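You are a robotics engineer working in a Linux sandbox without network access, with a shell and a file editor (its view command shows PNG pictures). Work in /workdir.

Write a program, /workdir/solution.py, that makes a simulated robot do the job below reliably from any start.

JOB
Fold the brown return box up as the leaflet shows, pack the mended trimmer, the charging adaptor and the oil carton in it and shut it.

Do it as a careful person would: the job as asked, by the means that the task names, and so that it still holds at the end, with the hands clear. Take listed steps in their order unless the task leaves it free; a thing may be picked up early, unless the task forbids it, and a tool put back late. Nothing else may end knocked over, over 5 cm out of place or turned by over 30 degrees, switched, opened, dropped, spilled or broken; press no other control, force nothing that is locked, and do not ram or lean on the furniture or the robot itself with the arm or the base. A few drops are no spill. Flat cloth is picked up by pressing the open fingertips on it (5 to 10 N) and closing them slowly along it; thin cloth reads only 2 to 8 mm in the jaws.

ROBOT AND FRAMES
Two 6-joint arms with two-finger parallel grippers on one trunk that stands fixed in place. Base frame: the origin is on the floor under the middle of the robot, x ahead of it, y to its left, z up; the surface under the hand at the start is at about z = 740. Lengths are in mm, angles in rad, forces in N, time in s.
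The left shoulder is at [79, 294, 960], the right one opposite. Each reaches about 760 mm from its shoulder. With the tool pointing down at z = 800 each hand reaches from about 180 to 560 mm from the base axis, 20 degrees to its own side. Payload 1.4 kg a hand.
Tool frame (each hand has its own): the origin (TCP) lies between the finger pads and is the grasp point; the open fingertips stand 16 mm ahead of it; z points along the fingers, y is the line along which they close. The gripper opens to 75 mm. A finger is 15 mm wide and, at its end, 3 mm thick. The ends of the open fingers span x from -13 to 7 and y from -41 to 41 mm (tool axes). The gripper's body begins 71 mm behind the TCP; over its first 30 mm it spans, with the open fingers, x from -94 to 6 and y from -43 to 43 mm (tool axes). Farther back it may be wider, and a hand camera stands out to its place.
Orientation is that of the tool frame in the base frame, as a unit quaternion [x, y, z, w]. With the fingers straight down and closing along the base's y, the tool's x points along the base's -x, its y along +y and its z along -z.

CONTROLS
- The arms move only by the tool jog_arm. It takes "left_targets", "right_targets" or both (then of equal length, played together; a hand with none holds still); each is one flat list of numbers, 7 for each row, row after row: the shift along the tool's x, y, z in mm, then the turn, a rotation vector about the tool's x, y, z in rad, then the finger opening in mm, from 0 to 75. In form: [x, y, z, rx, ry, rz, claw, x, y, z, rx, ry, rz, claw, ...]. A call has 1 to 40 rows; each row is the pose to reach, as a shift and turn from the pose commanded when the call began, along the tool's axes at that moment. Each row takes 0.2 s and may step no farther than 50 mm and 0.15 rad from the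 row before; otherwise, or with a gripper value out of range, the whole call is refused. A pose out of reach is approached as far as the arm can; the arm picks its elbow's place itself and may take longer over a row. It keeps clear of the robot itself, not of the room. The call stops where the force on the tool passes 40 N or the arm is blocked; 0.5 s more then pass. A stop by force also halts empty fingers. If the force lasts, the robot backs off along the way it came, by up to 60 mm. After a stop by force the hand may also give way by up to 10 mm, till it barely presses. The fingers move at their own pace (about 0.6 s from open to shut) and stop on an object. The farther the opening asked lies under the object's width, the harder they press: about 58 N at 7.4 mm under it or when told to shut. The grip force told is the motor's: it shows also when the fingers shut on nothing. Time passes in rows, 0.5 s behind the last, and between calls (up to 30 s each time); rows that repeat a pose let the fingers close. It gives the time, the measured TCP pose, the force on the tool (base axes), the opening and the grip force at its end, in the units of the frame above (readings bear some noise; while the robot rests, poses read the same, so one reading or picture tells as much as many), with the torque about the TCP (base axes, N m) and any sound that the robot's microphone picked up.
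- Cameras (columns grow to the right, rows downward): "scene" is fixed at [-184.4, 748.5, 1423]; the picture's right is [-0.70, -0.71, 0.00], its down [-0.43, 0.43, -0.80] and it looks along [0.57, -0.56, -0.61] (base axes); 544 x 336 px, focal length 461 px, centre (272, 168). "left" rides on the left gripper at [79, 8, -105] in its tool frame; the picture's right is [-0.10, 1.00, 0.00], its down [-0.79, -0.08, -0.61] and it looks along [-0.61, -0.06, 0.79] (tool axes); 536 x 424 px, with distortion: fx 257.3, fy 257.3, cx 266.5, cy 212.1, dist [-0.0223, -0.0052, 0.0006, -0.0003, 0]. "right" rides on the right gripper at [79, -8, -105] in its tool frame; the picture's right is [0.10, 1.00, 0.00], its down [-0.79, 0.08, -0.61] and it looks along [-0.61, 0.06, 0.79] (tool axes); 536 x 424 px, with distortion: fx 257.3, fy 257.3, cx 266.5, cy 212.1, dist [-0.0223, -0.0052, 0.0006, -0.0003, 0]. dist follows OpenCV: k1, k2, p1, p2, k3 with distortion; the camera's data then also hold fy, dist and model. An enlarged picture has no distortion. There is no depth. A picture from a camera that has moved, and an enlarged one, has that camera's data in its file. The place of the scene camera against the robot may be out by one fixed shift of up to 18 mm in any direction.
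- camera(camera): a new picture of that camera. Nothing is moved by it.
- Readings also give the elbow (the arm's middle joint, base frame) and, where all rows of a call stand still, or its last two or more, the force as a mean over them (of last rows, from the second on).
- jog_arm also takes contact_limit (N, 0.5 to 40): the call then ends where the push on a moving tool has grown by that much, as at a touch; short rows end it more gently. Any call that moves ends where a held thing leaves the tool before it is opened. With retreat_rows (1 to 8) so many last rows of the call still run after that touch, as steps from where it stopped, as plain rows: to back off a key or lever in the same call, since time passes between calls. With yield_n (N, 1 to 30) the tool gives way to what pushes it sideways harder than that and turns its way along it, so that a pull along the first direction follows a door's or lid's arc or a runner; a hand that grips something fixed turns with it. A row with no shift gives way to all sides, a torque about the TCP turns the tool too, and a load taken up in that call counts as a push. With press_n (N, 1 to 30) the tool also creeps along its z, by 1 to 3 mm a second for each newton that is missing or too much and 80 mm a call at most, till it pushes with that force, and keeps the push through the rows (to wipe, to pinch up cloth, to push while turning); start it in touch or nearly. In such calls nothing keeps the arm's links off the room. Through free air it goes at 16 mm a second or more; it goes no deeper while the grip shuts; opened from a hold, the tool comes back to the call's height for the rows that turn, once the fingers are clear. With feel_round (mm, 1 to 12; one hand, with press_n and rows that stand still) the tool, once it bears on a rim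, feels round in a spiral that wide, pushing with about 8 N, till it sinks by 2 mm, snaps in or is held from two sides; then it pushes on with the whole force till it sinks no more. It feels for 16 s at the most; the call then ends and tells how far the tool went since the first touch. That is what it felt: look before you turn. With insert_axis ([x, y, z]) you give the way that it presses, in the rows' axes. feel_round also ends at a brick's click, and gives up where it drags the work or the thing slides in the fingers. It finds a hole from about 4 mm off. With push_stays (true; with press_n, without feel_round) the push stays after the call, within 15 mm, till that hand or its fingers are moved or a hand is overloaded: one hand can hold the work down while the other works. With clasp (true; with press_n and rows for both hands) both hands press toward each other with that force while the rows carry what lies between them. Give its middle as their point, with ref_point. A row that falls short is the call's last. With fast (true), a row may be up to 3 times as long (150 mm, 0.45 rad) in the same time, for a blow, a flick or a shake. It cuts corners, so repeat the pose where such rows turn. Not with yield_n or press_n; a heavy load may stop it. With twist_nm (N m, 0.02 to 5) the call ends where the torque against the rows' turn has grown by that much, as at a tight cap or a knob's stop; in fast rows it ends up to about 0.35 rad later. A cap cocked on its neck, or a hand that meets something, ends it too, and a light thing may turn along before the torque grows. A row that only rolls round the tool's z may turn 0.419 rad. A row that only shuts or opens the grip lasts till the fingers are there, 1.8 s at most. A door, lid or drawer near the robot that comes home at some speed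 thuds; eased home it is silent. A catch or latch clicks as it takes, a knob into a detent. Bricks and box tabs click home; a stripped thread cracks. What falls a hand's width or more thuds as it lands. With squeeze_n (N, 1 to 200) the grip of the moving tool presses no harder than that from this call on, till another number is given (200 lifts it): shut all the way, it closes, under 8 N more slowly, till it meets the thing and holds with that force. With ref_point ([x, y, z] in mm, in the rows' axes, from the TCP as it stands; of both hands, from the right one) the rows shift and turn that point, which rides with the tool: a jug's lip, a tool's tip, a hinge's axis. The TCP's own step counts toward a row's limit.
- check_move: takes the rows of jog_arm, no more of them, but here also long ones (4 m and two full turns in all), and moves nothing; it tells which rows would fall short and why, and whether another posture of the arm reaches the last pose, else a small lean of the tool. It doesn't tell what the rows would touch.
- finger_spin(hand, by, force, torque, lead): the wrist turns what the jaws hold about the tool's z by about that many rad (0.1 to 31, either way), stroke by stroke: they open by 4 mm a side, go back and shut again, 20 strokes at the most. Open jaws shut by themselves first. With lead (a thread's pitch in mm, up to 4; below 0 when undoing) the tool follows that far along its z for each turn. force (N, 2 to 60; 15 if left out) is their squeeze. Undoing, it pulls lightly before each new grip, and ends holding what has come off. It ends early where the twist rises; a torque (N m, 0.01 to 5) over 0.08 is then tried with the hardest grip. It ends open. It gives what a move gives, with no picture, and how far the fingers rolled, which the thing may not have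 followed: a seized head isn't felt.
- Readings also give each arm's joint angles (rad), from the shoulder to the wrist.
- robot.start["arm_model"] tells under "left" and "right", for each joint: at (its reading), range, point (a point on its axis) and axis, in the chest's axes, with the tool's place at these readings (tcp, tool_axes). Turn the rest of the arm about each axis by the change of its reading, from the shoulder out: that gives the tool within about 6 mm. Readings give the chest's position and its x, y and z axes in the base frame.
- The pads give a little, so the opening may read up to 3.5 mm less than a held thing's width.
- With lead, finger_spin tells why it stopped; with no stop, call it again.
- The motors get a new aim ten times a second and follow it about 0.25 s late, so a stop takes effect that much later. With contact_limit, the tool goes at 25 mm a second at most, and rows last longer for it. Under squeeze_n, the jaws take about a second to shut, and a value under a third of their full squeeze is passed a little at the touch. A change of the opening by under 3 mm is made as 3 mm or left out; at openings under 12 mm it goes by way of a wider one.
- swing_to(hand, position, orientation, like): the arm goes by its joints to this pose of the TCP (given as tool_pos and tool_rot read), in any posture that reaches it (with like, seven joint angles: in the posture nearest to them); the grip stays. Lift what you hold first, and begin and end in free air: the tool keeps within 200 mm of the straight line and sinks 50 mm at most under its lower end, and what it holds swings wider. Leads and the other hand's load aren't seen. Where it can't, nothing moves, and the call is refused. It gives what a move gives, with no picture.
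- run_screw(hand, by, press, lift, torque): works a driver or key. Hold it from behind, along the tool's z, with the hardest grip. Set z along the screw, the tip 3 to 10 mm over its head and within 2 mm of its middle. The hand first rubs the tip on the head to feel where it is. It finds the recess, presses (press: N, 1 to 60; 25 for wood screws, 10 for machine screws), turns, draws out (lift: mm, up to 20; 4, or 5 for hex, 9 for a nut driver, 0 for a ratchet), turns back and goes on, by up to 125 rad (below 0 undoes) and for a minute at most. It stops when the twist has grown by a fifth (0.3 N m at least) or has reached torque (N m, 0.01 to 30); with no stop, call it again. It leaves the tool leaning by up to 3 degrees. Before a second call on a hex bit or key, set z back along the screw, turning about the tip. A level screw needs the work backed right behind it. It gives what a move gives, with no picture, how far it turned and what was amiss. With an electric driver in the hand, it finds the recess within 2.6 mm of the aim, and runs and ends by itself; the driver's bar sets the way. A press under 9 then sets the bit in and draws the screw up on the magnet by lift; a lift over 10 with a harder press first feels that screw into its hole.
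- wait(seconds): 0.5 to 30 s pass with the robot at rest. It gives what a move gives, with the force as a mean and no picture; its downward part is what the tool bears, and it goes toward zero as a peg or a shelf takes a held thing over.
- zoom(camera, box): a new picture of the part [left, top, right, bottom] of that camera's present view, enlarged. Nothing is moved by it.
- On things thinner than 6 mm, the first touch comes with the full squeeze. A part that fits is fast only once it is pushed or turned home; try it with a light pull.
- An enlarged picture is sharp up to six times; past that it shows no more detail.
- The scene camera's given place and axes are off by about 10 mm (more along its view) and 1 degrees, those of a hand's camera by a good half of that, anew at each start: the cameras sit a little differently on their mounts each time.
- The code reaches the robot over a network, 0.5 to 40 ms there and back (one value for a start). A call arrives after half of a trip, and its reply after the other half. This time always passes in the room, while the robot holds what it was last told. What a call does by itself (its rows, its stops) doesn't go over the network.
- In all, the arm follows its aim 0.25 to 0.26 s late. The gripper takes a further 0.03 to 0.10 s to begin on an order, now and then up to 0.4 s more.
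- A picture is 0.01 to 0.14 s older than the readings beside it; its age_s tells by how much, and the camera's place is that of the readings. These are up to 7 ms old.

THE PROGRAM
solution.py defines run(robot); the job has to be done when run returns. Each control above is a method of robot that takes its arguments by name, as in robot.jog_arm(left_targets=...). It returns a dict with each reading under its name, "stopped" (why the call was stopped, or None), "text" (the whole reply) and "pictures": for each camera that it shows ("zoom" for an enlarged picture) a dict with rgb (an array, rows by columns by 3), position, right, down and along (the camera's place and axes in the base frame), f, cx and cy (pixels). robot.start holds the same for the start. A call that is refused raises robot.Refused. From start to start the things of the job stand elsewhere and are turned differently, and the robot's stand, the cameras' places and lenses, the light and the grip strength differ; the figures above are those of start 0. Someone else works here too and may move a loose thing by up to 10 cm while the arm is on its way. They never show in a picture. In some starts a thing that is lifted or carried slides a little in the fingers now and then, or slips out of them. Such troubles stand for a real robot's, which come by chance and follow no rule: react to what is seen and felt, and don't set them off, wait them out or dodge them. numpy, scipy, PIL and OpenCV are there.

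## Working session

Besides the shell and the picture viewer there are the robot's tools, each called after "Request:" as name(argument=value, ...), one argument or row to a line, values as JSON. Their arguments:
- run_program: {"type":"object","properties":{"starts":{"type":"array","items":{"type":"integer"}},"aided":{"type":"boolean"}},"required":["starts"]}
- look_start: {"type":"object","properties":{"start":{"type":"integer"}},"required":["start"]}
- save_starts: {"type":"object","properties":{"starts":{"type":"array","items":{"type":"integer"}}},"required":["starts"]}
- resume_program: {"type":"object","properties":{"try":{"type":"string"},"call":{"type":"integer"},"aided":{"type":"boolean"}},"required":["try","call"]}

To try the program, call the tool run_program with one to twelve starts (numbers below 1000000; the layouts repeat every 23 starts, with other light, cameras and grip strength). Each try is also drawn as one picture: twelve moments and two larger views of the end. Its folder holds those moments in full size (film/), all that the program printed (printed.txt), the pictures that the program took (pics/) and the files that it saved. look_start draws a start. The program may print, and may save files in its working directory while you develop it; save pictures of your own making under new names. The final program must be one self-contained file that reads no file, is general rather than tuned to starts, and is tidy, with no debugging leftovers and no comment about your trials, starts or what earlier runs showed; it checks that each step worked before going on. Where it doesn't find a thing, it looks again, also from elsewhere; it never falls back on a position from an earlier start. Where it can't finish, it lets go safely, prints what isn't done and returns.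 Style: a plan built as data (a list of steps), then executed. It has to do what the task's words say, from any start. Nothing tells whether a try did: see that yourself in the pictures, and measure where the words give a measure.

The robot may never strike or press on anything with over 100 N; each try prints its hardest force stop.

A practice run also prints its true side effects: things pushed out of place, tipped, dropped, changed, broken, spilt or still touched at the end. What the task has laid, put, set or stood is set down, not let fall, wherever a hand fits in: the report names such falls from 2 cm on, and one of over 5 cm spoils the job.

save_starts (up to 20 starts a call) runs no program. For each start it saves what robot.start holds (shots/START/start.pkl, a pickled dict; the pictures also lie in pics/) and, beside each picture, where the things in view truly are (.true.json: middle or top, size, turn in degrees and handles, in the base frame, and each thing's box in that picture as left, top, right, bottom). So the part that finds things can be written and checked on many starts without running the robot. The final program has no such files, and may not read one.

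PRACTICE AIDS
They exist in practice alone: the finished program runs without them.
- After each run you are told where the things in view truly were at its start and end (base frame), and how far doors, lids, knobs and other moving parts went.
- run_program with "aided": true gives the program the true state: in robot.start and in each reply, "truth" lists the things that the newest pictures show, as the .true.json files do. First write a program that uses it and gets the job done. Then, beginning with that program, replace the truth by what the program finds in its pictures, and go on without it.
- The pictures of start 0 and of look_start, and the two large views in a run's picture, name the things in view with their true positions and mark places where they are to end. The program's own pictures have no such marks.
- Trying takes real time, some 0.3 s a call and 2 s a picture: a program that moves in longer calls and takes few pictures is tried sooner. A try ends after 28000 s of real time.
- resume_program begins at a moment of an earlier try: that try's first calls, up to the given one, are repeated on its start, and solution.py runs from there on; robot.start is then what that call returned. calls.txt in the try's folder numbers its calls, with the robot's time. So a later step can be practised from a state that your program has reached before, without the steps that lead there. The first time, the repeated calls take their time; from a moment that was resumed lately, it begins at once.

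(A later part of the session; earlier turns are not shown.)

```bash
cd /workdir; cat src/f_fold.py
```

```text
SECTION('Creasing a panel')
SOFT,KEEP=10.5,.645
def peak_for(rest):
    """How far a crease has to be bent so that it springs back to this angle."""
    return rest/KEEP+SOFT
Crease=namedtuple('Crease','point out reach spots highest')
CREASES={'far':Crease(101.5*EU,EU,51.5,(0,30,-30,60,-60),83),'near':Crease(-101.5*EU,-EU,51.5,(0,30,-30,60,-60),83),
    'front':Crease(-86.7*EV,-EV,59.,(-15,15,0),60),'inner':Crease(-144.4*EV,-EV,48.8,(0,20,-20),60),'flap':Crease(301*EV,EV,42.3,(0,30,-30,60,-60),90),
    'far wing':Crease(97.5*EU,EU,42.5,(225,205,250),106),'near wing':Crease(-97.5*EU,-EU,42.5,(225,205,250),106)}
def on_crease(crease,along): return crease.point+np.abs(np.cross(UP,crease.out))*along
def pinch_way(crease,grip,roll,width,inset,height=CARD+.4,press=None):
    """The jaws across a crease, the inner fingertip inset from it, the tool rolled in."""
    along,side,tilt,_=grip; R=frame(crease.out*sin(roll)-UP*cos(roll),side*crease.out)@ry(-tilt); at=(lowest(tilt),-side*width/2,16)
    return Way(placed(on_crease(crease,along)-crease.out*inset+UP*height,R,at),width,None if press is None else -UP*press,at)
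def plan_pinch(cell,name):
    crease=CREASES[name]; options=[]
    for hand,along,side,tilt,most in product(HANDS,crease.spots,(1,-1),(0,12,-12,24,-24,34,-34),(44,35,28)):
        grip=(along,side,tilt,most); press=press_force(most)
        poses=[(most,4,0,3,press),(most,crease.reach,-4,3,press),(-2.5,crease.reach+15,9,3,17),(-2.5,75,15,75)]+[(30,40,48,3,13),(0,75,40,3,13)]*(name not in ('front','inner','flap'))
        options.append(Option(hand,[pinch_way(crease,grip,*p) for p in poses],abs(tilt)*.4+crease.spots.index(along)*.5+(44-most)*.9,grip))
    return [cell.choose(options,skip=family(name))]
class Pinch:
    """One hand astride a crease whose inner panel lies on the table."""
    def __init__(self,cell,name):
        self.cell,self.name,self.crease=cell,name,CREASES[name]; choice,=arrange(cell,lambda cell:plan_pinch(cell,name))
        self.option,self.spare=choice.work,choice.spare; self.hand,self.grip=choice.work.hand,choice.work.grip; self.tilt,self.most=self.grip[2:]
        cell.travel({self.hand:self.way(0,75,15,75),OTHER[self.hand]:choice.helper.ways[0]})
        if self.angle(): self.measure(self.angle()-30,self.angle()+40,self.angle())
        else: cell.locate(self.hand)
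    def way(self,*arguments,**options): return pinch_way(self.crease,self.grip,*arguments,**options)
    def angle(self): return self.cell.angles[self.name]
    def measure(self,low,high,expected):
        """Measures the fold from a side on which the panel is not seen edge-on."""
        self.cell.go(self.hand,self.way(0,75,80 if 50<expected<84 else 10,78),rest=1); self.cell.locate(self.hand,{self.name:(max(low,-2),min(high,self.crease.highest))})
    def has_room(self): return self.cell.rate(self.option,self.cell.obstacles(family(self.name))).room>min(self.spare-3,-3)
    def dip(self,width,more=0.):
        """The roll at which the outer fingertip is on the table while the inner one is on the card."""
        return -(np.degrees(CARD/width)+more)/cos(self.tilt)
    def press(self,roll,most=17.): return press_force(np.degrees(np.arccos(cos(roll)*cos(self.tilt*.8))),most)
    def land(self,width,inset,dip,press=17.):
        cell,hand=self.cell,self.hand; span=self.crease.reach*cos(self.angle())+17; wide=np.clip(inset+span,width,75); clear=min(inset-14*(self.name=='front'),wide-span)
        cell.go(hand,self.way(dip,wide,clear,68),rest=1); cell.go(hand,self.way(dip,wide,clear,14),rest=1); before=cell.box(); cell.look(hand)
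        if not near(before,cell.box(),14,5): raise Trouble('the box has moved')
        offset=cell.settle(hand,self.way(dip,width,inset,11),axes=(1,1,0))
        cell.move(hand,self.way(dip,width,inset).moved(offset),self.way(dip,width,inset,press=press).moved(offset),step=8,rest=1)
    def take_edge(self):
        """Pinches the flat panel between its crease and its edge. Returns how far past the crease the inner fingertip stands."""
        cell,hand,reach=self.cell,self.hand,self.crease.reach
        for more in (.4,-.5,1.5,2.8):
            dip=self.dip(reach,more); self.land(reach+15,9,self.dip(reach+15,more),12)
            cell.move(hand,self.way(dip,reach+7,8,press=12),self.way(dip,reach-1.5,0,press=12),rest=4,squeeze_n=18)
            pressed=self.way(dip,reach-1,0,press=self.press(0,23)); cell.move(hand,pressed.opened(reach-1.5),rest=1); cell.move(hand,pressed.opened(reach-8),rest=4,squeeze_n=12)
            if cell.width(hand)>reach-4.5: return max(reach-.5-cell.width(hand),0)
            cell.move(hand,self.way(0,reach-6,0,press=6).opened(reach-4),self.way(0,reach-6,0,14),self.way(0,reach+15,9,20),step=14)
        raise Trouble('the %s panel slips from the fingers'%self.name)
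    def take_raised(self,inset):
        """Pinches a panel that stands up a little; if it slides into the jaws, they clamp it. Returns the inset."""
        cell,hand=self.cell,self.hand; span=self.crease.reach*cos(self.angle())+inset; self.land(span+12,inset+1.5,self.dip(span))
        cell.move(hand,self.way(self.dip(span),span-1,inset,press=17).opened(0),rest=7,squeeze_n=11)
        if cell.width(hand)>=span-8 or self.angle()<=25: return inset
        cell.move(hand,self.way(0,CARD,1.3,press=8).opened(0),rest=7,squeeze_n=55); return 1.3
    def roll_up(self):
        """Bends the panel up by rolling the hand over the crease."""
        cell,hand=self.cell,self.hand; start=self.angle(); rolls=np.arange(self.most,0,-2.5)[::-1]
        if start<9: out,inset,jaws,most=self.take_edge(),0.,self.crease.reach-10,23
        else: out,inset,jaws,most=0.,self.take_raised(np.interp(start,(12,32),(-1,1.5))),0.,17
        width=cell.width(hand)
        def roll(rolls,**options):
            ways=[self.way(r,width,inset-out*cos(r),CARD+.4+out*sin(r),self.press(r,most)*(1 if width>8 else .5)).opened(jaws) for r in rolls]
            return cell.move(hand,*ways,swivel=4.6,slips=0,**options) and cell.width(hand)>jaws+1
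        if roll(rolls[rolls<24]) and roll(rolls[rolls>=24],squeeze_n=10) if start<9 else roll(rolls): cell.wait(3)
        width=cell.width(hand); wide=min(max(self.crease.reach+10,width+8),75); inset=max(inset,0)
        back=[self.way(self.most*(1-k),width+4+k*(wide-width-4),inset,press=8) for k in np.linspace(0,1,8)]
        if cell.reply['stopped'] or not cell.move(hand,*back,self.way(0,wide,inset,9),step=14,swivel=7): cell.back_off(hand)
        cell.go(hand,self.way(0,75,10,72)); self.measure(start-8,start+55,start*1.9+3)
    def over(self,angle,inset):
        """The outer fingertip on the panel at this angle, the inner one holding the blank down."""
        most=min(self.most,38.); r=inset*(.62 if most>33 else .53)
        if angle<=92+most:
            roll=np.interp(angle,(85,85+most),(0,most)); width=inset*cos(roll)+self.crease.reach*cos(angle-roll)+CARD/2
        else:
            roll=min(np.degrees(np.arctan2(r*sin(angle)-CARD/2*(cos(angle)+1),inset+r*cos(angle)+CARD/2*sin(angle))),most)
            width=(inset*sin(angle)+CARD/2*(1+cos(angle)))/sin(angle-roll)
        return self.way(roll,min(width,75),inset,press=.9*self.press(roll,15))
    def press_over(self,peak):
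        """Bends a standing panel over by shutting the jaws on it. False if they could not span it for the whole bend."""
        cell,hand,reach,start=self.cell,self.hand,self.crease.reach,self.angle(); inset=min(reach+7,69-max(reach*cos(start),0))
        ways=[self.over(angle,inset) for angle in np.arange(peak if inset>=reach else min(peak,132),start-4,-4.)[::-1]]; self.land(75,inset,self.dip(75))
        if cell.move(hand,*ways,step=7,swivel=4.6,rest=2,squeeze_n=25): cell.wait(4)
        if cell.reply['stopped'] or not cell.move(hand,*ways[::-1],self.way(0,75,inset,8),step=9,swivel=5.7): cell.back_off(hand)
        cell.go(hand,self.way(0,75,inset,68)); self.measure(15,start+55,KEEP*(peak-SOFT)-6); return inset>=reach
def fold_up(cell,name,least,wanted=0.,peak=0.):
    """Creases a panel till it stands at the wanted angle or, if none is given, at the least."""
    pinch=None; weak=0
    for _ in range(12):
        if not (pinch and pinch.has_room()): pinch=Pinch(cell,name)
        before=pinch.angle()
        if before>=max(wanted-3,least) or weak>=2: break
        if before<min(50,least) or not wanted: pinch.roll_up()
        else:
            if pinch.press_over(peak): peak=min(peak+max(wanted-pinch.angle(),0)/KEEP*.8,173)
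            weak+=pinch.angle()<before+2
    if cell.angles[name]<least: raise Trouble('the %s panel does not stay up'%name)
def fold_sides(cell):
    """Stands both sides up, first the one that is easier to reach."""
    for name in sorted(('far','near'),key=lambda name:-merit(attempt(plan_pinch,cell,name))):
        if cell.angles[name]<74: fold_up(cell,name,68,79,141)
SECTION('The ears')
def finger_edges(sign):
    d=np.arange(0,46,3.); return np.concatenate([np.c_[x+0*d,sign*y+0*d,-d] for x in (7,-4-.75*d) for y in (0,3+.15*d)])
def ear_way(ear,grip,angle,radius=44.):
    """The inner finger behind the ear at this angle, the outer one backing the side wall."""
    side,tilt,roll,lean=grip; su,sv=np.sign(PANELS[ear].outline.mean(0)); eu,ev=su*EU,sv*EV; R=frame(eu*sin(roll)-UP*cos(roll),side*eu)@ry(tilt)
    radial,normal=ev*cos(angle)-eu*sin(angle),eu*cos(angle)+ev*sin(angle); back=101.5+CARD/2+np.interp(angle,(100,125),(lean+8,2)); width=30.
    for _ in range(3):
        z=19-width/2*sin(roll)
        inner,outer=[p[p[:,2]+at<max(47,at+4)] for p,at in ((finger_edges(-side)@R.T,z),(finger_edges(side)@R.T,z+width*sin(roll)))]
        lead=inner[(inner@(normal+ev*(angle<20))).argmin()]
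        tip=eu*(101.5+np.interp(angle,(0,35,60,100),(lean,-6,-6,0)))+ev*83.2+radial*(radius-lead@radial)+normal*(CARD/2-(inner@normal).min())+UP*z
        width=float(np.clip((back-(outer@eu).min()-tip@eu)/cos(roll),0,75))
    at=(0,-side*width/2,16); force=-np.interp(angle,(0,15,145),(0,44,158))/radius*normal*[np.interp(angle,(100,125),(1,0)),1,1]
    return Way(placed(tip,R,at),width,force,at)
def plan_ear(cell,ear):
    wall=PANELS[ear].parent; su,sv=np.sign(PANELS[ear].outline.mean(0)); options=[]
    for hand,side,tilt,roll in product(HANDS,(1,-1),(0,12,-12,24,-24,34,-34),(0,10,-10,20)):
        grip=(side,tilt,roll,48*cos(cell.angles[wall])); ways=[ear_way(ear,grip,angle) for angle in (-14,80,145)]
        edges=finger_edges(1)@ways[0].T[:3,:3].T; ahead=-sv*edges[:,1]; slant=ahead[edges[:,2]<25].max()-ahead[::16].max()
        options.append(Option(hand,ways+[ways[0].raised(55)],slant*1.2+abs(tilt)*.04+abs(roll)*.7,grip))
    spots=[(u,v) for v in ((-30,-115,-165) if sv>0 else (30,115,190,-165)) for u in (0,-su*40)]
    return [cell.choose(options,holds(spots),skip=(ear,wall))]
def fold_ear(cell,ear,wanted=86.):
    """Turns an ear in while the other hand holds the blank down."""
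    if cell.angles[ear]>wanted-7: return
    (work,helper,_),=arrange(cell,lambda cell:plan_ear(cell,ear)); hand,grip=work.hand,work.grip; hold,above=helper.ways
    out=np.sign(PANELS[ear].outline.mean(0))[0]*EU; peak=peak_for(wanted); planned=cell.box(); radius=44.
    def released(way): return Way(shifted(way.T,out*(6-(75-way.width)/2)),75)
    cell.travel({hand:released(work.ways[2]).raised(60),helper.hand:above}); cell.locate(helper.hand)
    if not near(planned,cell.box(),20,6): raise Trouble('the box has moved')
    hold_down(cell,helper.hand,hold); cell.locate(hand)
    for _ in range(3):
        start=cell.angles[ear]-14; first=ear_way(ear,grip,start,radius).raised(0); cell.go(hand,first.raised(55),rest=1)
        cell.move(hand,first.moved(cell.settle(hand,first.raised(40),2)),step=15); ways=[ear_way(ear,grip,angle,radius) for angle in np.arange(peak,start,-9)[::-1]]
        if not cell.move(hand,*ways,step=10,rest=22,squeeze_n=60): raise Trouble('the hand is blocked at the %s'%ear)
        wide=released(ways[-1]); cell.move(hand,wide,step=5,rest=2); cell.go(hand,wide.raised(60),step=20,rest=1); cell.locate(hand,{ear:(-6,120)})
        if cell.angles[ear]>wanted-7: break
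        if cell.angles[ear]>55: peak=min(peak+(wanted-cell.angles[ear])/KEEP*.8,168)
        else: radius-=8
    let_up(cell,helper.hand,hold)
    if cell.angles[ear]<wanted-12: raise Trouble('the %s does not stay in'%ear)
SECTION('The front wall')
WEDGE=np.array([(x,k*np.interp(d,(0,28,42),(3,7.5,13.2)),16-d) for d in range(0,31) for x in (7,-4-.75*d) for k in (1,-1)])
HEM=('front','top','inner','near front ear','far front ear')
FLOOR=[(0,25),(0,45),(-30,35),(30,35),(0,60)]
def towards(degrees): return np.array([cos(degrees),sin(degrees)])
def sweep_ways(grip,start,peak=158.):
    """The shut fingers carry the inner wall's edge up, then push its face over."""
    along,R=grip; crease=CREASES['inner']; plane=np.array([crease.out,UP]); P=WEDGE@R.T@plane.T; low=(P[:4,1]+.05*P[:4,0]).argmin(); P=P-P[low]
    def hinge(d): return 57.7*towards(np.interp(d,(14,40,85,115,145),(0,6,8,8,0)))+[-57.7,CARD/2]
    def corner(d): return hinge(d)+crease.reach*towards(d)+CARD/2*towards(d-90)
    def way(p,force=None): return Way(placed(on_crease(crease,along)+p@plane,R,WEDGE[low]),0.,None if force is None else force@plane,WEDGE[low])
    def tip(d):
        normal=towards(d-90); p=corner(d)-[sunk[:,0].min(),depth]
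        return p if depth<4 or d<60 or ((p+P[:4]-hinge(d))@normal).min()>CARD/2 else corner(d)-depth*towards(d)-sunk[(sunk@normal).argmin()]
    depth=min(corner(start)[1],13.); sunk=P[P[:,1]<depth+1.4]; clear=np.array([max(corner(start)[0]-P[:56,0].min(),tip(start)[0])+7,tip(start)[1]])
    ways=[way(np.array([clear[0],max(60,corner(start)[1]+25)])),way(clear+[0,7]),way(clear,np.array([0,-2.*(depth<4)]))]
    for d in np.linspace(start,peak,int((peak-start)/13)+2):
        squeeze=5 if depth<4 else np.interp(d,(40,80),(3,0)); ways.append(way(tip(d),towards(d+90)*np.interp(d-start,(0,15,120),(-1.5*(depth<4),1,3))-towards(d)*squeeze))
    return ways
def plan_sweep(cell):
    options=[]
    for hand,along,yaw,lean,tilt in product(HANDS,(0,20,-20),(90,-90,0,45,-45),(0,10,-10,18),(0,14,-14,28,-28)):
        grip=(along,rx(lean)@ry(-tilt)@rz(yaw-90)@DOWN); ways=sweep_ways(grip,15)
        options.append(Option(hand,[ways[i] for i in (3,-1,len(ways)//2+1,0)],abs(tilt)*.15+abs(lean-10)*.2+(yaw%90)*.1+abs(along)*.05,grip))
    return [cell.choose(options,holds(FLOOR),skip=('inner',))]
def crease_inner_wall(cell):
    """Creases the inner wall square to the front wall while that still lies flat."""
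    if cell.angles['inner']>=83: return
    if cell.angles['inner']<10.5: arrange(cell,lambda cell:plan_wall(cell.supposing(place_of(cell.box()),inner=90)),2,WALL_PLACE); fold_up(cell,'inner',10.5)
    (work,helper,_),=arrange(cell,plan_sweep); hand=work.hand; hold,above=helper.ways; start=cell.angles['inner']; over=work.ways[-1].raised(20).opened(75)
    cell.travel({hand:over,helper.hand:above}); cell.locate(helper.hand); hold_down(cell,helper.hand,hold); cell.locate(hand,{'inner':(start-6,start+6)})
    for peak in (158,168):
        ways=sweep_ways(work.grip,cell.angles['inner'],peak); cell.go(hand,ways[0],rest=2,squeeze_n=55)
        cell.follow(hand,ways[2:],cell.follow(hand,ways[1:2],within=1.5),step=10); cell.wait(4); free=ways[-1].raised(0)
        cell.move(hand,free.moved([0,-15,25]),free.moved([0,-45,55]),over.opened(0),step=15); cell.go(hand,over,rest=3); cell.locate(hand,{'inner':(0,110)})
        if cell.angles['inner']>=83: break
    let_up(cell,helper.hand,hold)
    if cell.angles['inner']<76: raise Trouble('the inner wall does not stay up')
def astride(grip,point,lean,width=0.,finger=1):
    """The jaws across the front wall, the rear (1) or front (-1) fingertip at (v, z), the tool leaning to the front."""
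    u,side,tilt=grip; R=frame(EV*sin(lean)-UP*cos(lean),side*EV)@ry(-tilt); at=(lowest(tilt),finger*side*width/2,16)
    return Way(placed([u,*point],R,at),width,None,at)
def rim_point(front,top): return 51*towards(180-front)+6.7*towards(180-front-top)+[-86.7,CARD/2]
def scoop_ways(grip,start,lean=42.):
    """The front finger gets under the front wall and stands it up, the rear one passing over the inner wall."""
    def tip(front):
        face=max(front,90-lean); depth=np.interp(front,(25,62),(12,24))
        return np.maximum(rim_point(front,0)-depth*towards(180-face)+CARD/2*towards(270-face),[-999,3])
    first=np.maximum(tip(start)+[-13,-4],[-999,3]); points=[first+65*towards(90+lean/2),first]+[tip(front) for front in np.linspace(start,82,int((82-start)/15)+2)]
    return [astride(grip,point,lean,75,-1) for point in points]+[astride(grip,tip(84),lean-2,62,-1)]
def roll_ways(grip):
    """The rear finger rolls the inner wall down over the ears, the front one backing the front wall."""
    ways=[]
    for d in range(0,76,15):
        p=rim_point(90,np.interp(d,(0,75),(8,30)))+41*towards(-d)+CARD/2*towards(90-d); roll=np.interp(d,(0,30,60,75),(31,14,3,0))
        ways.append(astride(grip,p,roll,(p[0]+88.5)/cos(roll)).pushing(np.interp(d,(0,45),(0,1))*np.array([0,1.,-6])))
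    return ways
def pinch_rim(grip): return astride(grip,(-78.5,20),0,10.)
def rim_way(grip,height,press=None):
    """The shut fingertips on the rim of the double wall."""
    u,yaw,lean=grip; return Way(placed([u,-80.5,height],ry(lean)@rz(yaw)@DOWN),0.,None if press is None else -UP*press)
def plan_wall(cell):
    strokes,rims=[],[]
    for u,tilt in product((-55,-45,-35),(12,18,24,29,34)):
        grip=(u,1,tilt); ways=scoop_ways(grip,max(cell.angles['front'],22)); pressed=[way.pushing(np.array([0,4.,-10])) for way in roll_ways(grip)[2::3]]
        strokes.append(Option('right',ways[:2]+ways[-1:]+pressed,abs(tilt-24)*.1+abs(u+55)*.05,grip))
    for u,yaw,lean in product((60,80),range(-165,181,15),(0,10)):
        grip=(u,yaw,lean); rims.append(Option('left',[rim_way(grip,50,32),rim_way(grip,62),rim_way(grip,120).opened(75)],lean*.3+2*abs(cos(yaw)),grip))
    ratings=cell.ranked(strokes,cell.obstacles(HEM),24); ends=[r.option._replace(ways=[r.option.ways[-1].pushing(None),pinch_rim(r.option.grip)],cost=r.option.cost+max(8-r.room,0)) for r in ratings]
    lock=cell.choose(ends,rims,HEM,HEM); stroke=[r.option for r in ratings if r.option.grip==lock.work.grip]
    return [cell.choose(stroke,holds(FLOOR),skip=HEM),lock._replace(work=stroke[0])]
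def lock_front_wall(cell):
    """Stands the front wall up, rolls the inner wall down over the ears and presses its tabs home."""
    if cell.angles['top']>=70: return
    (work,helper,_),lock=arrange(cell,plan_wall,-1,WALL_PLACE); hand,other,grip,rim=work.hand,helper.hand,work.grip,lock.helper.grip; hold,above=helper.ways
    cell.travel({hand:work.ways[0].raised(20),other:above}); cell.locate(other); hold_down(cell,other,hold); cell.locate(hand)
    scoop,roll,last=scoop_ways(grip,cell.angles['front']),roll_ways(grip),pinch_rim(grip); cell.go(hand,scoop[0]); cell.angles['front']=max(cell.angles['front'],50)
    push=cell.follow(hand,scoop[1:]+roll[:2],most=8,within=4,step=10,swivel=4.6,squeeze_n=55)
    if cell.lag(hand,roll[1])[2]<-10: raise Trouble('the inner wall does not give')
    push=cell.follow(hand,roll[2:],push,most=9,within=9,step=10,swivel=4.6)+roll[-1].force; cell.move(hand,last.opened(3).pushing(push*.5),rest=5)
    if not (6<cell.width(hand)<13 and cell.lag(hand,last)[2]>-20): raise Trouble('the inner wall does not roll down')
    cell.move(hand,last.opened(14.5).pushing(push*(.5,0,.5)),rest=2); cell.follow(hand,[last,last],push*(.5,0,.5),most=8); folds=dict(cell.angles); cell.angles.update(front=90,top=54,inner=124,near=88,far=88,**dict.fromkeys(HEM[3:],90)); cell.clicks=0
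    try:
        let_up(cell,other,hold); cell.travel({other:rim_way(rim,120).opened(75)}); cell.look(other); cell.go(other,rim_way(rim,100),rest=2,squeeze_n=55)
        push=cell.follow(other,[rim_way(rim,66)],within=1.)*(1,1,0)
        for force in (6,12,17,22,26,29,32,35):
            way=rim_way(rim,57.5-force*.12,force); cell.move(other,way.pushing(way.force+push),step=5,rest=6)
            if cell.clicks>=2 or cell.lag(other,way)[2]>22: break
        cell.move(other,rim_way(rim,62),step=8); cell.go(other,rim_way(rim,120).opened(75),rim_way(rim,150).opened(75).moved(70*EV)); cell.move(hand,last.opened(30),rest=2); cell.go(hand,last.opened(30).raised(80))
    finally: cell.angles.update(front=50,top=10,inner=100,near=folds['near'],far=folds['far'])
    if cell.clicks: cell.angles.update(front=90,top=78,inner=102,near=89,far=89)
    cell.overlook(other,{'front':(30,94)})
    if cell.clicks<2 or cell.angles['front']<72:
        cell.angles['top']=10; raise Trouble('the tabs have not clicked home')
    cell.angles['front']=90
```

```bash
cd /workdir; cat src/g_lid.py src/h_run.py; cat dv/debug.py; cat b.sh
```

```text
SECTION('The lid')
LID=('lid','flap','near wing','far wing')
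PUSH=[(12,0),(22,5),(38,10),(56,14),(74,17),(87,22),(86,34),(85,46),(87,57)]
def lid_pose(back,lid): return panel_poses({'back':back,'lid':lid})['lid']
def wing_way(grip,total,width=0.):
    """The jaws on a wing, with the lid raised by this angle."""
    su,side,v,last=grip; lean=min(total,last); L=lid_pose(total*.62,total*.38)
    R=frame(EV*sin(lean)-UP*cos(lean)+su*.14*EU*cos(total-lean),side*unit(EU+su*.14*L[:3,2])); return Way(pose(xf(L,[su*93.5,v,23]),R),width)
def push_way(grip,back,lid,off=0.):
    """The shut fingers behind the lid's far edge."""
    u,yaw,first,tilt=grip; total=back+lid; lean=np.interp(total,(70,130),(first,34)); R=rx(-lean)@rz(yaw)@DOWN@ry(-tilt)
    corner=xf(lid_pose(back,lid),[u,301,-CARD/2]); depth=min(np.interp(total,(100,146),(45,96)),corner[2]-6)
    face=rx(max(total,99-lean)); at=WEDGE[(WEDGE[:4]@R.T@face@UP).argmax()]
    return Way(placed(corner-face@(EV*depth+UP*off),R,at),0.,None,at)
def corner_way(grip,lean,width):
    """The front fingertip on the lid, which stands ajar, and the rear one behind the back wall."""
    u,yaw,_,tilt=grip; return astride((u,1 if yaw==0 else -1,tilt),xf(lid_pose(90,57),[u,204.6,-CARD/2])[1:],-lean,width,-1)
def fork_way(grip,ajar,flap):
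    """The front fingertip on the flap's face, the rear one over the lid."""
    P=panel_poses({'back':90,'lid':90-ajar,'flap':flap})['flap']; return astride(grip,xf(P,[0,329,-CARD/2])[1:],max(52-ajar,30),38.,-1)
def press_way(grip,ajar,lean=24,width=62):
    """The rear fingertip on the lid, near its front edge."""
    return astride(grip,xf(lid_pose(90,90-ajar),[0,275,-CARD/2])[1:],lean,width)
def rim_holds(cell):
    """Options for holding the box by its front rim, clear of the lid as that comes over."""
    points=np.concatenate([xf(cell.box(),card_points({**cell.angles,'back':88,'lid':lid},HEM+('near','far'))) for lid in (35,45,55,62)]); options=[]
    for u,side,lean,tilt in product((-30,-55,0),(1,-1),(34,27,20),(0,12,-12,24,-24)):
        way=astride((u,side,tilt),(-83,55),lean).pushing(np.array([0,4.,-15]))
        options.append(Option('right',[way,way.raised(60)],abs(tilt)*.2+abs(lean-27)*.3+abs(u+30)*.05,(u,side,tilt,lean)))
    return [rating.option for rating in cell.ranked(options,points,30)]
def plan_lift(cell):
    lifts=[]
    for su,side,v,last in product((1,-1),(1,-1),(235,220),(48,40,32)):
        grip=(su,side,v,last); first=wing_way(grip,0,40)
        lifts.append(Option('left',[first,wing_way(grip,last),wing_way(grip,last+20),first.raised(60)],(48-last)*.5+(235-v)*.1,grip))
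    adaptor=cell.packed['adaptor'][:2,3]; presses=holds([adaptor],12,CARD+ITEMS['adaptor'].size[2],width=16.)
    return cell.choose(lifts,presses,LID[1:],('adaptor',))
def plan_lid(cell):
    pushes,forks=[],[]; back,lid=max(cell.angles['back'],17),cell.angles['lid']; everything=NAMES+list(ITEMS)
    for u,yaw,first,tilt in product((0,30,-30),(0,180),(48,42,36),(0,12,-12,24,-24)):
        grip=(u,yaw,first,tilt); start=push_way(grip,back,lid,25)
        pushes.append(Option('left',[corner_way(grip,40,75),start.moved(25*EV).raised(110),start.moved(25*EV),push_way(grip,56,14),push_way(grip,86,20)],(48-first)*.5+abs(u)*.1+abs(tilt)*.3,grip))
    for grip in product((0,25,-25),(1,-1),(0,12,-12,24,-24)):
        forks.append(Option('right',[fork_way(grip,33,40).raised(20),fork_way(grip,22,104),fork_way(grip,12,101),press_way(grip,0).pushing(-12*UP)],abs(grip[0])*.15+abs(grip[2])*.3,grip))
    ratings=cell.ranked(pushes,cell.obstacles(LID+('back',)),20); corners=[r.option._replace(ways=r.option.ways[:1],cost=r.option.cost+max(4-r.room,0)) for r in ratings]
    return [cell.choose(rim_holds(cell),skip=HEM+tuple(ITEMS)),cell.choose(corners,forks,everything,everything)]
def hold_rim(cell,option):
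    """Presses the shut fingertips on the front rim. Returns where they stand."""
    hand,hold=option.hand,option.ways[0]; cell.go(hand,hold.raised(30),rest=2,squeeze_n=50); free=hold.raised(0).moved(cell.settle(hand,hold.raised(8),axes=(1,1,0)))
    cell.move(hand,free,free.pushing(-8*UP),free.pushing(hold.force),step=6,rest=1); return free
def lift_lid(cell):
    """Swings the lid up by a wing, so that it stays off the table. The other hand weighs the box down."""
    if cell.angles['back']>=10: return
    (work,helper,_),_,_=arrange(cell,lambda cell:[plan_lift(cell),*plan_lid(cell)],-6); hand,grip=work.hand,work.grip; hold,above=helper.ways
    cell.travel({hand:work.ways[-1].opened(75),helper.hand:above.opened(75)}); cell.locate(helper.hand); hold_down(cell,helper.hand,hold)
    cell.locate(hand); first=wing_way(grip,0,40); first=first.moved(cell.settle(hand,first.raised(45)))
    cell.move(hand,first,step=12,rest=1); cell.move(hand,first.opened(0),rest=6,squeeze_n=14)
    if not .8<cell.width(hand)<8: raise Trouble('the wing is not in the fingers')
    ways=[wing_way(grip,total).pushing(rx(total)@UP*np.interp(total,(0,15,90),(0,1.2,3))) for total in np.arange(5,grip[-1]+21,5)]; last=wing_way(grip,22,40)
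    lifted=cell.move(hand,*ways,step=15,rest=12) and cell.width(hand)>.8 and cell.move(hand,*[way.raised(0) for way in ways[:3:-1]],step=15,rest=1)
    if lifted: cell.move(hand,last,rest=3); cell.go(hand,Way(last.T@pose([0,0,-60]),75),step=15,rest=1)
    else: cell.back_off(hand)
    cell.angles['back']=17; let_up(cell,helper.hand,hold); cell.travel({helper.hand:Way(inv(cell.box())@PARK[helper.hand][0],75)}); cell.overlook(hand,{'back':(0,44)})
    if cell.angles['back']<10: raise Trouble('the lid does not stay up')
def push_lid(cell,hand,grip):
    """Pushes the lid over till it stands ajar, and backs the back wall."""
    back,lid=cell.angles['back'],cell.angles['lid']; start=push_way(grip,back,lid).moved(50*EV)
    cell.travel({hand:start.raised(110)}); cell.go(hand,start,start.moved(-35*EV),step=20,squeeze_n=50)
    push=cell.follow(hand,[push_way(grip,*folds) for folds in PUSH if sum(folds)>back+lid+3],most=8,within=6,step=12)
    cell.follow(hand,[corner_way(grip,28,0),corner_way(grip,28,75),corner_way(grip,40,75)],push*.5,most=4,within=3,step=12); cell.angles.update(back=89,lid=57)
def tuck(cell,hand,grip,hold):
    """Guides the flap in behind the front wall and presses the lid down."""
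    above=fork_way(grip,33,40).raised(20); flap=cell.angles['flap']; cell.move(hand,hold,step=15)
    cell.go(hand,hold.raised(8),hold.moved([0,-70,10]),above.moved(-95*EV),above,rest=1); cell.look(hand,{'lid':(30,70)},held=True)
    if cell.angles['lid']<45: raise Trouble('the lid does not come over')
    push=cell.follow(hand,[fork_way(grip,33,flap-20)],most=4,within=3,step=12)
    push=cell.follow(hand,[fork_way(grip,*folds) for folds in ((29,flap),(26,90),(22,108),(17,108),(12,104))],push,most=8,within=3,step=8,squeeze_n=40)
    cell.follow(hand,[press_way(grip,11,32,42),press_way(grip,10)],push*.5,most=8,within=4,step=12)
    cell.follow(hand,[press_way(grip,5).pushing(-5*UP),press_way(grip,-.5).pushing(-6*UP)],most=10,within=1.5,step=6)
def shut_lid(cell):
    """Shuts the lid with its wings and its flap inside the box."""
    rim,shut=plan_lid(cell); hand,other,corner,fork=shut.work.hand,shut.helper.hand,shut.work.grip,shut.helper.grip
    cell.travel({hand:rim.helper.ways[0],other:rim.work.ways[1].opened(75)}); cell.locate(other); hold=hold_rim(cell,rim.work)
    push_lid(cell,hand,corner); away=corner_way(corner,40,75); free=press_way(fork,0)
    try: tuck(cell,other,fork,hold)
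    finally:
        cell.move(hand,away.moved(20*EV),away.moved([0,60,60])); now=Way(inv(cell.box())@cell.true(other),cell.opening[other])
        cell.move(other,now,now.moved([0,-10,20]),step=6); cell.move(other,free.moved([0,-130,90]).opened(75),rest=1); cell.wait(3)
        cell.angles.update(back=88,lid=90); cell.locate(other,{'lid':(10,100),'back':(30,94)})
    if cell.angles['back']+cell.angles['lid']<174: raise Trouble('the lid does not stay shut')
SECTION('The job')
Step=namedtuple('Step','words action arguments')
PLAN=[Step('find the blank and the things to pack',survey,()),
    Step('fold both sides up',fold_sides,()),
    *[Step('turn the %s in'%ear,fold_ear,(ear,)) for ear in ('far back ear','near back ear','far front ear','near front ear')],
    Step('crease the inner wall',crease_inner_wall,()),
    Step('crease the front wall',fold_up,('front',13)),
    Step('fold the front wall up and over the ears',lock_front_wall,()),
    *[Step('fold the %s up'%wing,fold_up,(wing,84,92,168)) for wing in ('far wing','near wing')],
    Step('fold the flap up',fold_up,('flap',52)),
    *[Step('pack the %s'%name,pack,(name,)) for name in ('oil carton','trimmer','adaptor')],
    Step('raise the lid',lift_lid,()),
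    Step('shut the lid',shut_lid,())]
def stand_clear(cell):
    """Lets go and takes both hands away from the box."""
    for hand in HANDS:
        if cell.true(hand)[2,3]<TABLE+110: cell.back_off(hand)
    attempt(cell.travel,{hand:Way(inv(cell.box())@PARK[hand][0],75) for hand in HANDS})
def perform(cell,step,tries=4):
    """Does a step, going on from the box's present state after any trouble. False if it cannot be done."""
    for _ in range(tries):
        try:
            step.action(cell,*step.arguments); return True
        except (Trouble,cell.robot.Refused) as trouble:
            print('Trouble while trying to %s: %s.'%(step.words,trouble)); stand_clear(cell); attempt(cell.locate,'left')
    return False
def run(robot):
    cell=Cell(robot); left=list(PLAN)
    while left and perform(cell,left[0]): left.pop(0)
    stand_clear(cell); print('Not done: %s.'%'; '.join(step.words for step in left) if left else 'The box is packed and shut.')
import pickle,threading,os,_thread,sys,time,traceback
_LOG=open('log.txt','w',buffering=1); _print=print; _REC=open('looks.pkl','wb')
def print(*a,**k): _print(*a,file=_LOG,**k)
np.set_printoptions(precision=0,suppress=True,linewidth=200)
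def watchdog(sec):
    def bark(): print('WATCHDOG'); _thread.interrupt_main()
    for t in (threading.Timer(sec,bark),threading.Timer(sec+20,lambda:os._exit(1))): t.daemon=True; t.start()
SHORT={'left side':'near','right side':'far','left front ear':'near front ear','right front ear':'far front ear','left back ear':'near back ear','right back ear':'far back ear',
       'front wall':'front','wall top':'top','inner wall':'inner','back wall':'back','lid':'lid','lid flap':'flap','left lid wing':'near wing','right lid wing':'far wing'}
TN={'trimmer':'mended trimmer','adaptor':'charging adaptor','oil carton':'oil carton'}
def abbr(k): return ''.join(w[0] for w in k.split()) if ' ' in k else k
def caller(*skip):
    f=sys._getframe(2)
    while f.f_code.co_name in ('play','move','go','look','locate','overlook','measure','<lambda>','view','spot')+skip: f=f.f_back
    return f.f_code.co_name
HELP=False; CHUNK=False; TRACE=(); FIRST=0; LAST=99; LIMIT=3000
class Tap:
    def __init__(s,robot,cell): s.r,s.c,s.start,s.Refused=robot,cell,robot.start,robot.Refused; s.pics=0
    def __getattr__(s,k): return getattr(s.r,k)
    def camera(s,**k):
        r=s.r.camera(**k); s.pics+=1; s.c.truth(r); return r
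class Dev(Cell):
    def __init__(s,robot): s.T={}; s.seen={}; s.told={}; s.known={}; Cell.__init__(s,Tap(robot,s))
    def state(s): return {**{k:v for k,v in s.__dict__.items() if k not in('robot','views','tracker','reply')},'tracker':s.tracker.__dict__,'reply':{k:v for k,v in s.reply.items() if k not in('pictures','truth','text','arm_model')}}
    def truth(s,r):
        s.seen={}
        if 'truth' not in r: return
        t=r['truth']; t=t['things'] if isinstance(t,dict) else t; T={x['name'].replace('brown return box','').strip():x for x in t}; s.T.update(T); s.now=T
        s.seen={SHORT.get(k,k):x['now'] for k,x in T.items() if 'now' in x}; s.known.update(s.seen)
    def changed(s,least=2.5):
        new={k:a for k,a in s.seen.items() if abs(a-s.told.get(k,0))>least}; s.told.update(new); return ' '.join(f'{abbr(k)}={a:.0f}' for k,a in new.items())
    def peek(s,note='',cam='scene'): s.robot.camera(camera=cam); print('   peek',note,s.changed(1.5))
    def sight(s,*a,**k):
        r=Cell.sight(s,*a,**k); s.fits.append('%d/%.2f'%(r[1].good,r[1].share)); return r
    def look(s,hand,folds=None,far=False,held=False):
        before=copy.deepcopy(s.state()); s.fits=[]; ok=Cell.look(s,hand,folds,far,held); who=caller(); out=''
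        pickle.dump(dict(state=before,hand=hand,folds=folds,far=far,held=held,pic=s.robot.pics,seen=s.seen,known=dict(s.known),box=s.T.get(''),who=who),_REC); _REC.flush()
        if not ok: out+=' FAILED'
        elif s.seen:
            b=s.T['']; e=place_of(s.box())-[*b['centre'][:2],b['yaw']]; e[2]=(e[2]+90)%180-90
            if np.hypot(*e[:2])>12 or abs(e[2])>3: out+=' BOXERR %s'%e
        for n in (folds or ()) if ok else ():
            out+=' %s %.0f'%(abbr(n),s.angles[n])
            if n in s.seen:
                e=s.angles[n]-s.seen[n]; s.told[n]=s.seen[n]; out+='(%.0f)'%s.seen[n] if abs(e)>1.5 else ''
                if abs(e)>5:
                    out+='BAD'
                    if HELP: s.angles[n]=s.seen[n]
        off=' '.join('%s!%.0f/%.0f'%(abbr(n),s.angles[n],a) for n,a in s.seen.items() if abs(a-s.angles[n])>7 and abs(a-s.told.get(n,0))>2.5); s.changed()
        if out or off or len(s.fits)>2: print('  #%d %s %s%s %s'%(s.robot.pics,who,hand[0],out,off),*(s.fits if len(s.fits)>2 or not ok else ()))
        return ok
    def spot(s,view,camera,name):
        T,q=Cell.spot(s,view,camera,name); who=caller()
        if who not in('survey','<genexpr>'):
            pickle.dump(dict(state=s.state(),item=name,camera=camera,pic=s.robot.pics,true=s.T.get(TN[name]),who=who),_REC); _REC.flush(); t=s.T.get(TN[name]); e=''
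            if t and T is not None: e=place_of(inv(on_table(*t['centre'][:2],t['yaw']))@T); e[2]=(e[2]+90)%180-90
            print('  #%d %s spot %.2f'%(s.robot.pics,who,q),e,'' if not t else 'z%.0f'%(t['centre'][2]-TABLE))
        return T,q
    def play(s,goals,**k):
        who=caller('follow','settle'); n=len(next(iter(goals.values())))
        if n>8 and who=='fold_ear': s.ears+=1
        if CHUNK and n>8 and (who=='lift_lid' and 'rest' in k and k['rest']>5 or who=='fold_ear' and s.ears>1):
            (h,g),=goals.items(); out=[]
            for i in range(0,n,4):
                ok=Cell.play(s,{h:g[i:i+4]},**{**k,'rest':k.get('rest',0) if i+4>=n else 0}); s.robot.camera(camera='scene' if who=='lift_lid' else h)
                out.append('%s|%s z%.0f'%((s.box()[:3,:3].T@(g[min(i+3,n-1)][0]-s.reading(h))[:3,3]),s.changed(1.5),s.T['']['centre'][2]-741))
                if not ok: break
            print('    >',who,*out); return ok
        ok=Cell.play(s,goals,**k); bad=[l[:90] for l in s.reply['text'].split('\n') if 'heard' in l or 'reach' in l or 'short' in l]
        if not ok or bad: print('  STOP' if not ok else '  NOTE',caller(),'t%.0f'%s.reply['time'],(s.reply['stopped'] or '')[:75],*bad)
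        who=caller('follow','settle')
        if who in TRACE:
            h=next(iter(goals)); s.robot.camera(camera=h); print('    >',who,h[0],xf(inv(s.box())@s.true(h),TIP),'F',s.box()[:3,:3].T@s.reply[h+'_contact_force'],'w%.0f'%s.width(h),s.changed(1.5))
        return ok
    def mark(s,name):
        s.ears=0; s.wait(.5); pickle.dump(s.state(),open(f'state_{name}.pkl','wb')); return s.reply['time']
_slide,_arrange,_aside,_take=slide,arrange,set_aside,take
_draw=draw
def draw(c,grips,goal):
    a=place_of(c.box()); _draw(c,grips,goal); c.robot.camera(camera='scene'); b=c.T.get('',{'centre':[0,0],'yaw':0}); print('   drew',len(grips),a,place_of(goal),'est',place_of(c.box()),'true',np.r_[b['centre'][:2],b['yaw']])
def slide(c,goal): a=place_of(c.box()); _slide(c,goal); print('  slid',a,'>',place_of(goal),place_of(c.box()))
def set_aside(c,n): print('  aside',n); _aside(c,n)
def take(c,n,ch): r=_take(c,n,ch); print('  take',r,'w%.1f'%c.width(ch.work.hand)); return r
def brief(g): return ','.join('%.0f'%x if np.ndim(x)==0 else '(%s)'%brief(x) for x in g if np.ndim(x)<2) if g is not None else '-'
def arrange(c,*a,**k):
    r=_arrange(c,*a,**k); print('  plan',place_of(c.box()),*['%s[%s|%s]%.0f'%(x.work.hand[0],brief(x.work.grip),brief(x.helper.grip),x.spare) for x in r]); return r
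def run(robot):
    watchdog(LIMIT); c=Dev(robot); t0=time.time()
    global FIRST
    if 'STATES' in globals():
        FIRST,state=STATES[min(STATES,key=lambda t:abs(t-robot.start['time']))]
        if isinstance(state,dict): c.angles.update(state); stand_clear(c); survey(c)
        else: d=pickle.loads(state); c.tracker.__dict__.update(d.pop('tracker')); d.pop('reply'); c.__dict__.update(d)
    if 'setup' in globals(): setup(c)
    try:
        for i,step in enumerate(PLAN):
            if i<FIRST or i>LAST: continue
            print('MARK %d %.1f %s [%.0fs]'%(i,c.mark(i),step.words,time.time()-t0))
            if not perform(c,step): print('GAVE UP'); break
            if i==0: print('  edge',c.table_edge,'foot',c.leaflet[[0,-16],:2].ravel(),*[(n[0],place_of(T)) for n,T in c.items.items()],list(c.mounts))
        print('MARK %d %.1f end [%.0fs]'%(min(LAST+1,len(PLAN)),c.mark(min(LAST+1,len(PLAN))),time.time()-t0)); stand_clear(c)
    except Exception: print(traceback.format_exc()[-900:])
#!/bin/bash
# b.sh 'python settings' : dev build
cd /workdir; (echo 'def SECTION(s): pass'; cat src/*.py dv/debug.py; echo "$1"; [ -n "$2" ] && cat $2) > solution.py; python3 -m py_compile solution.py
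```

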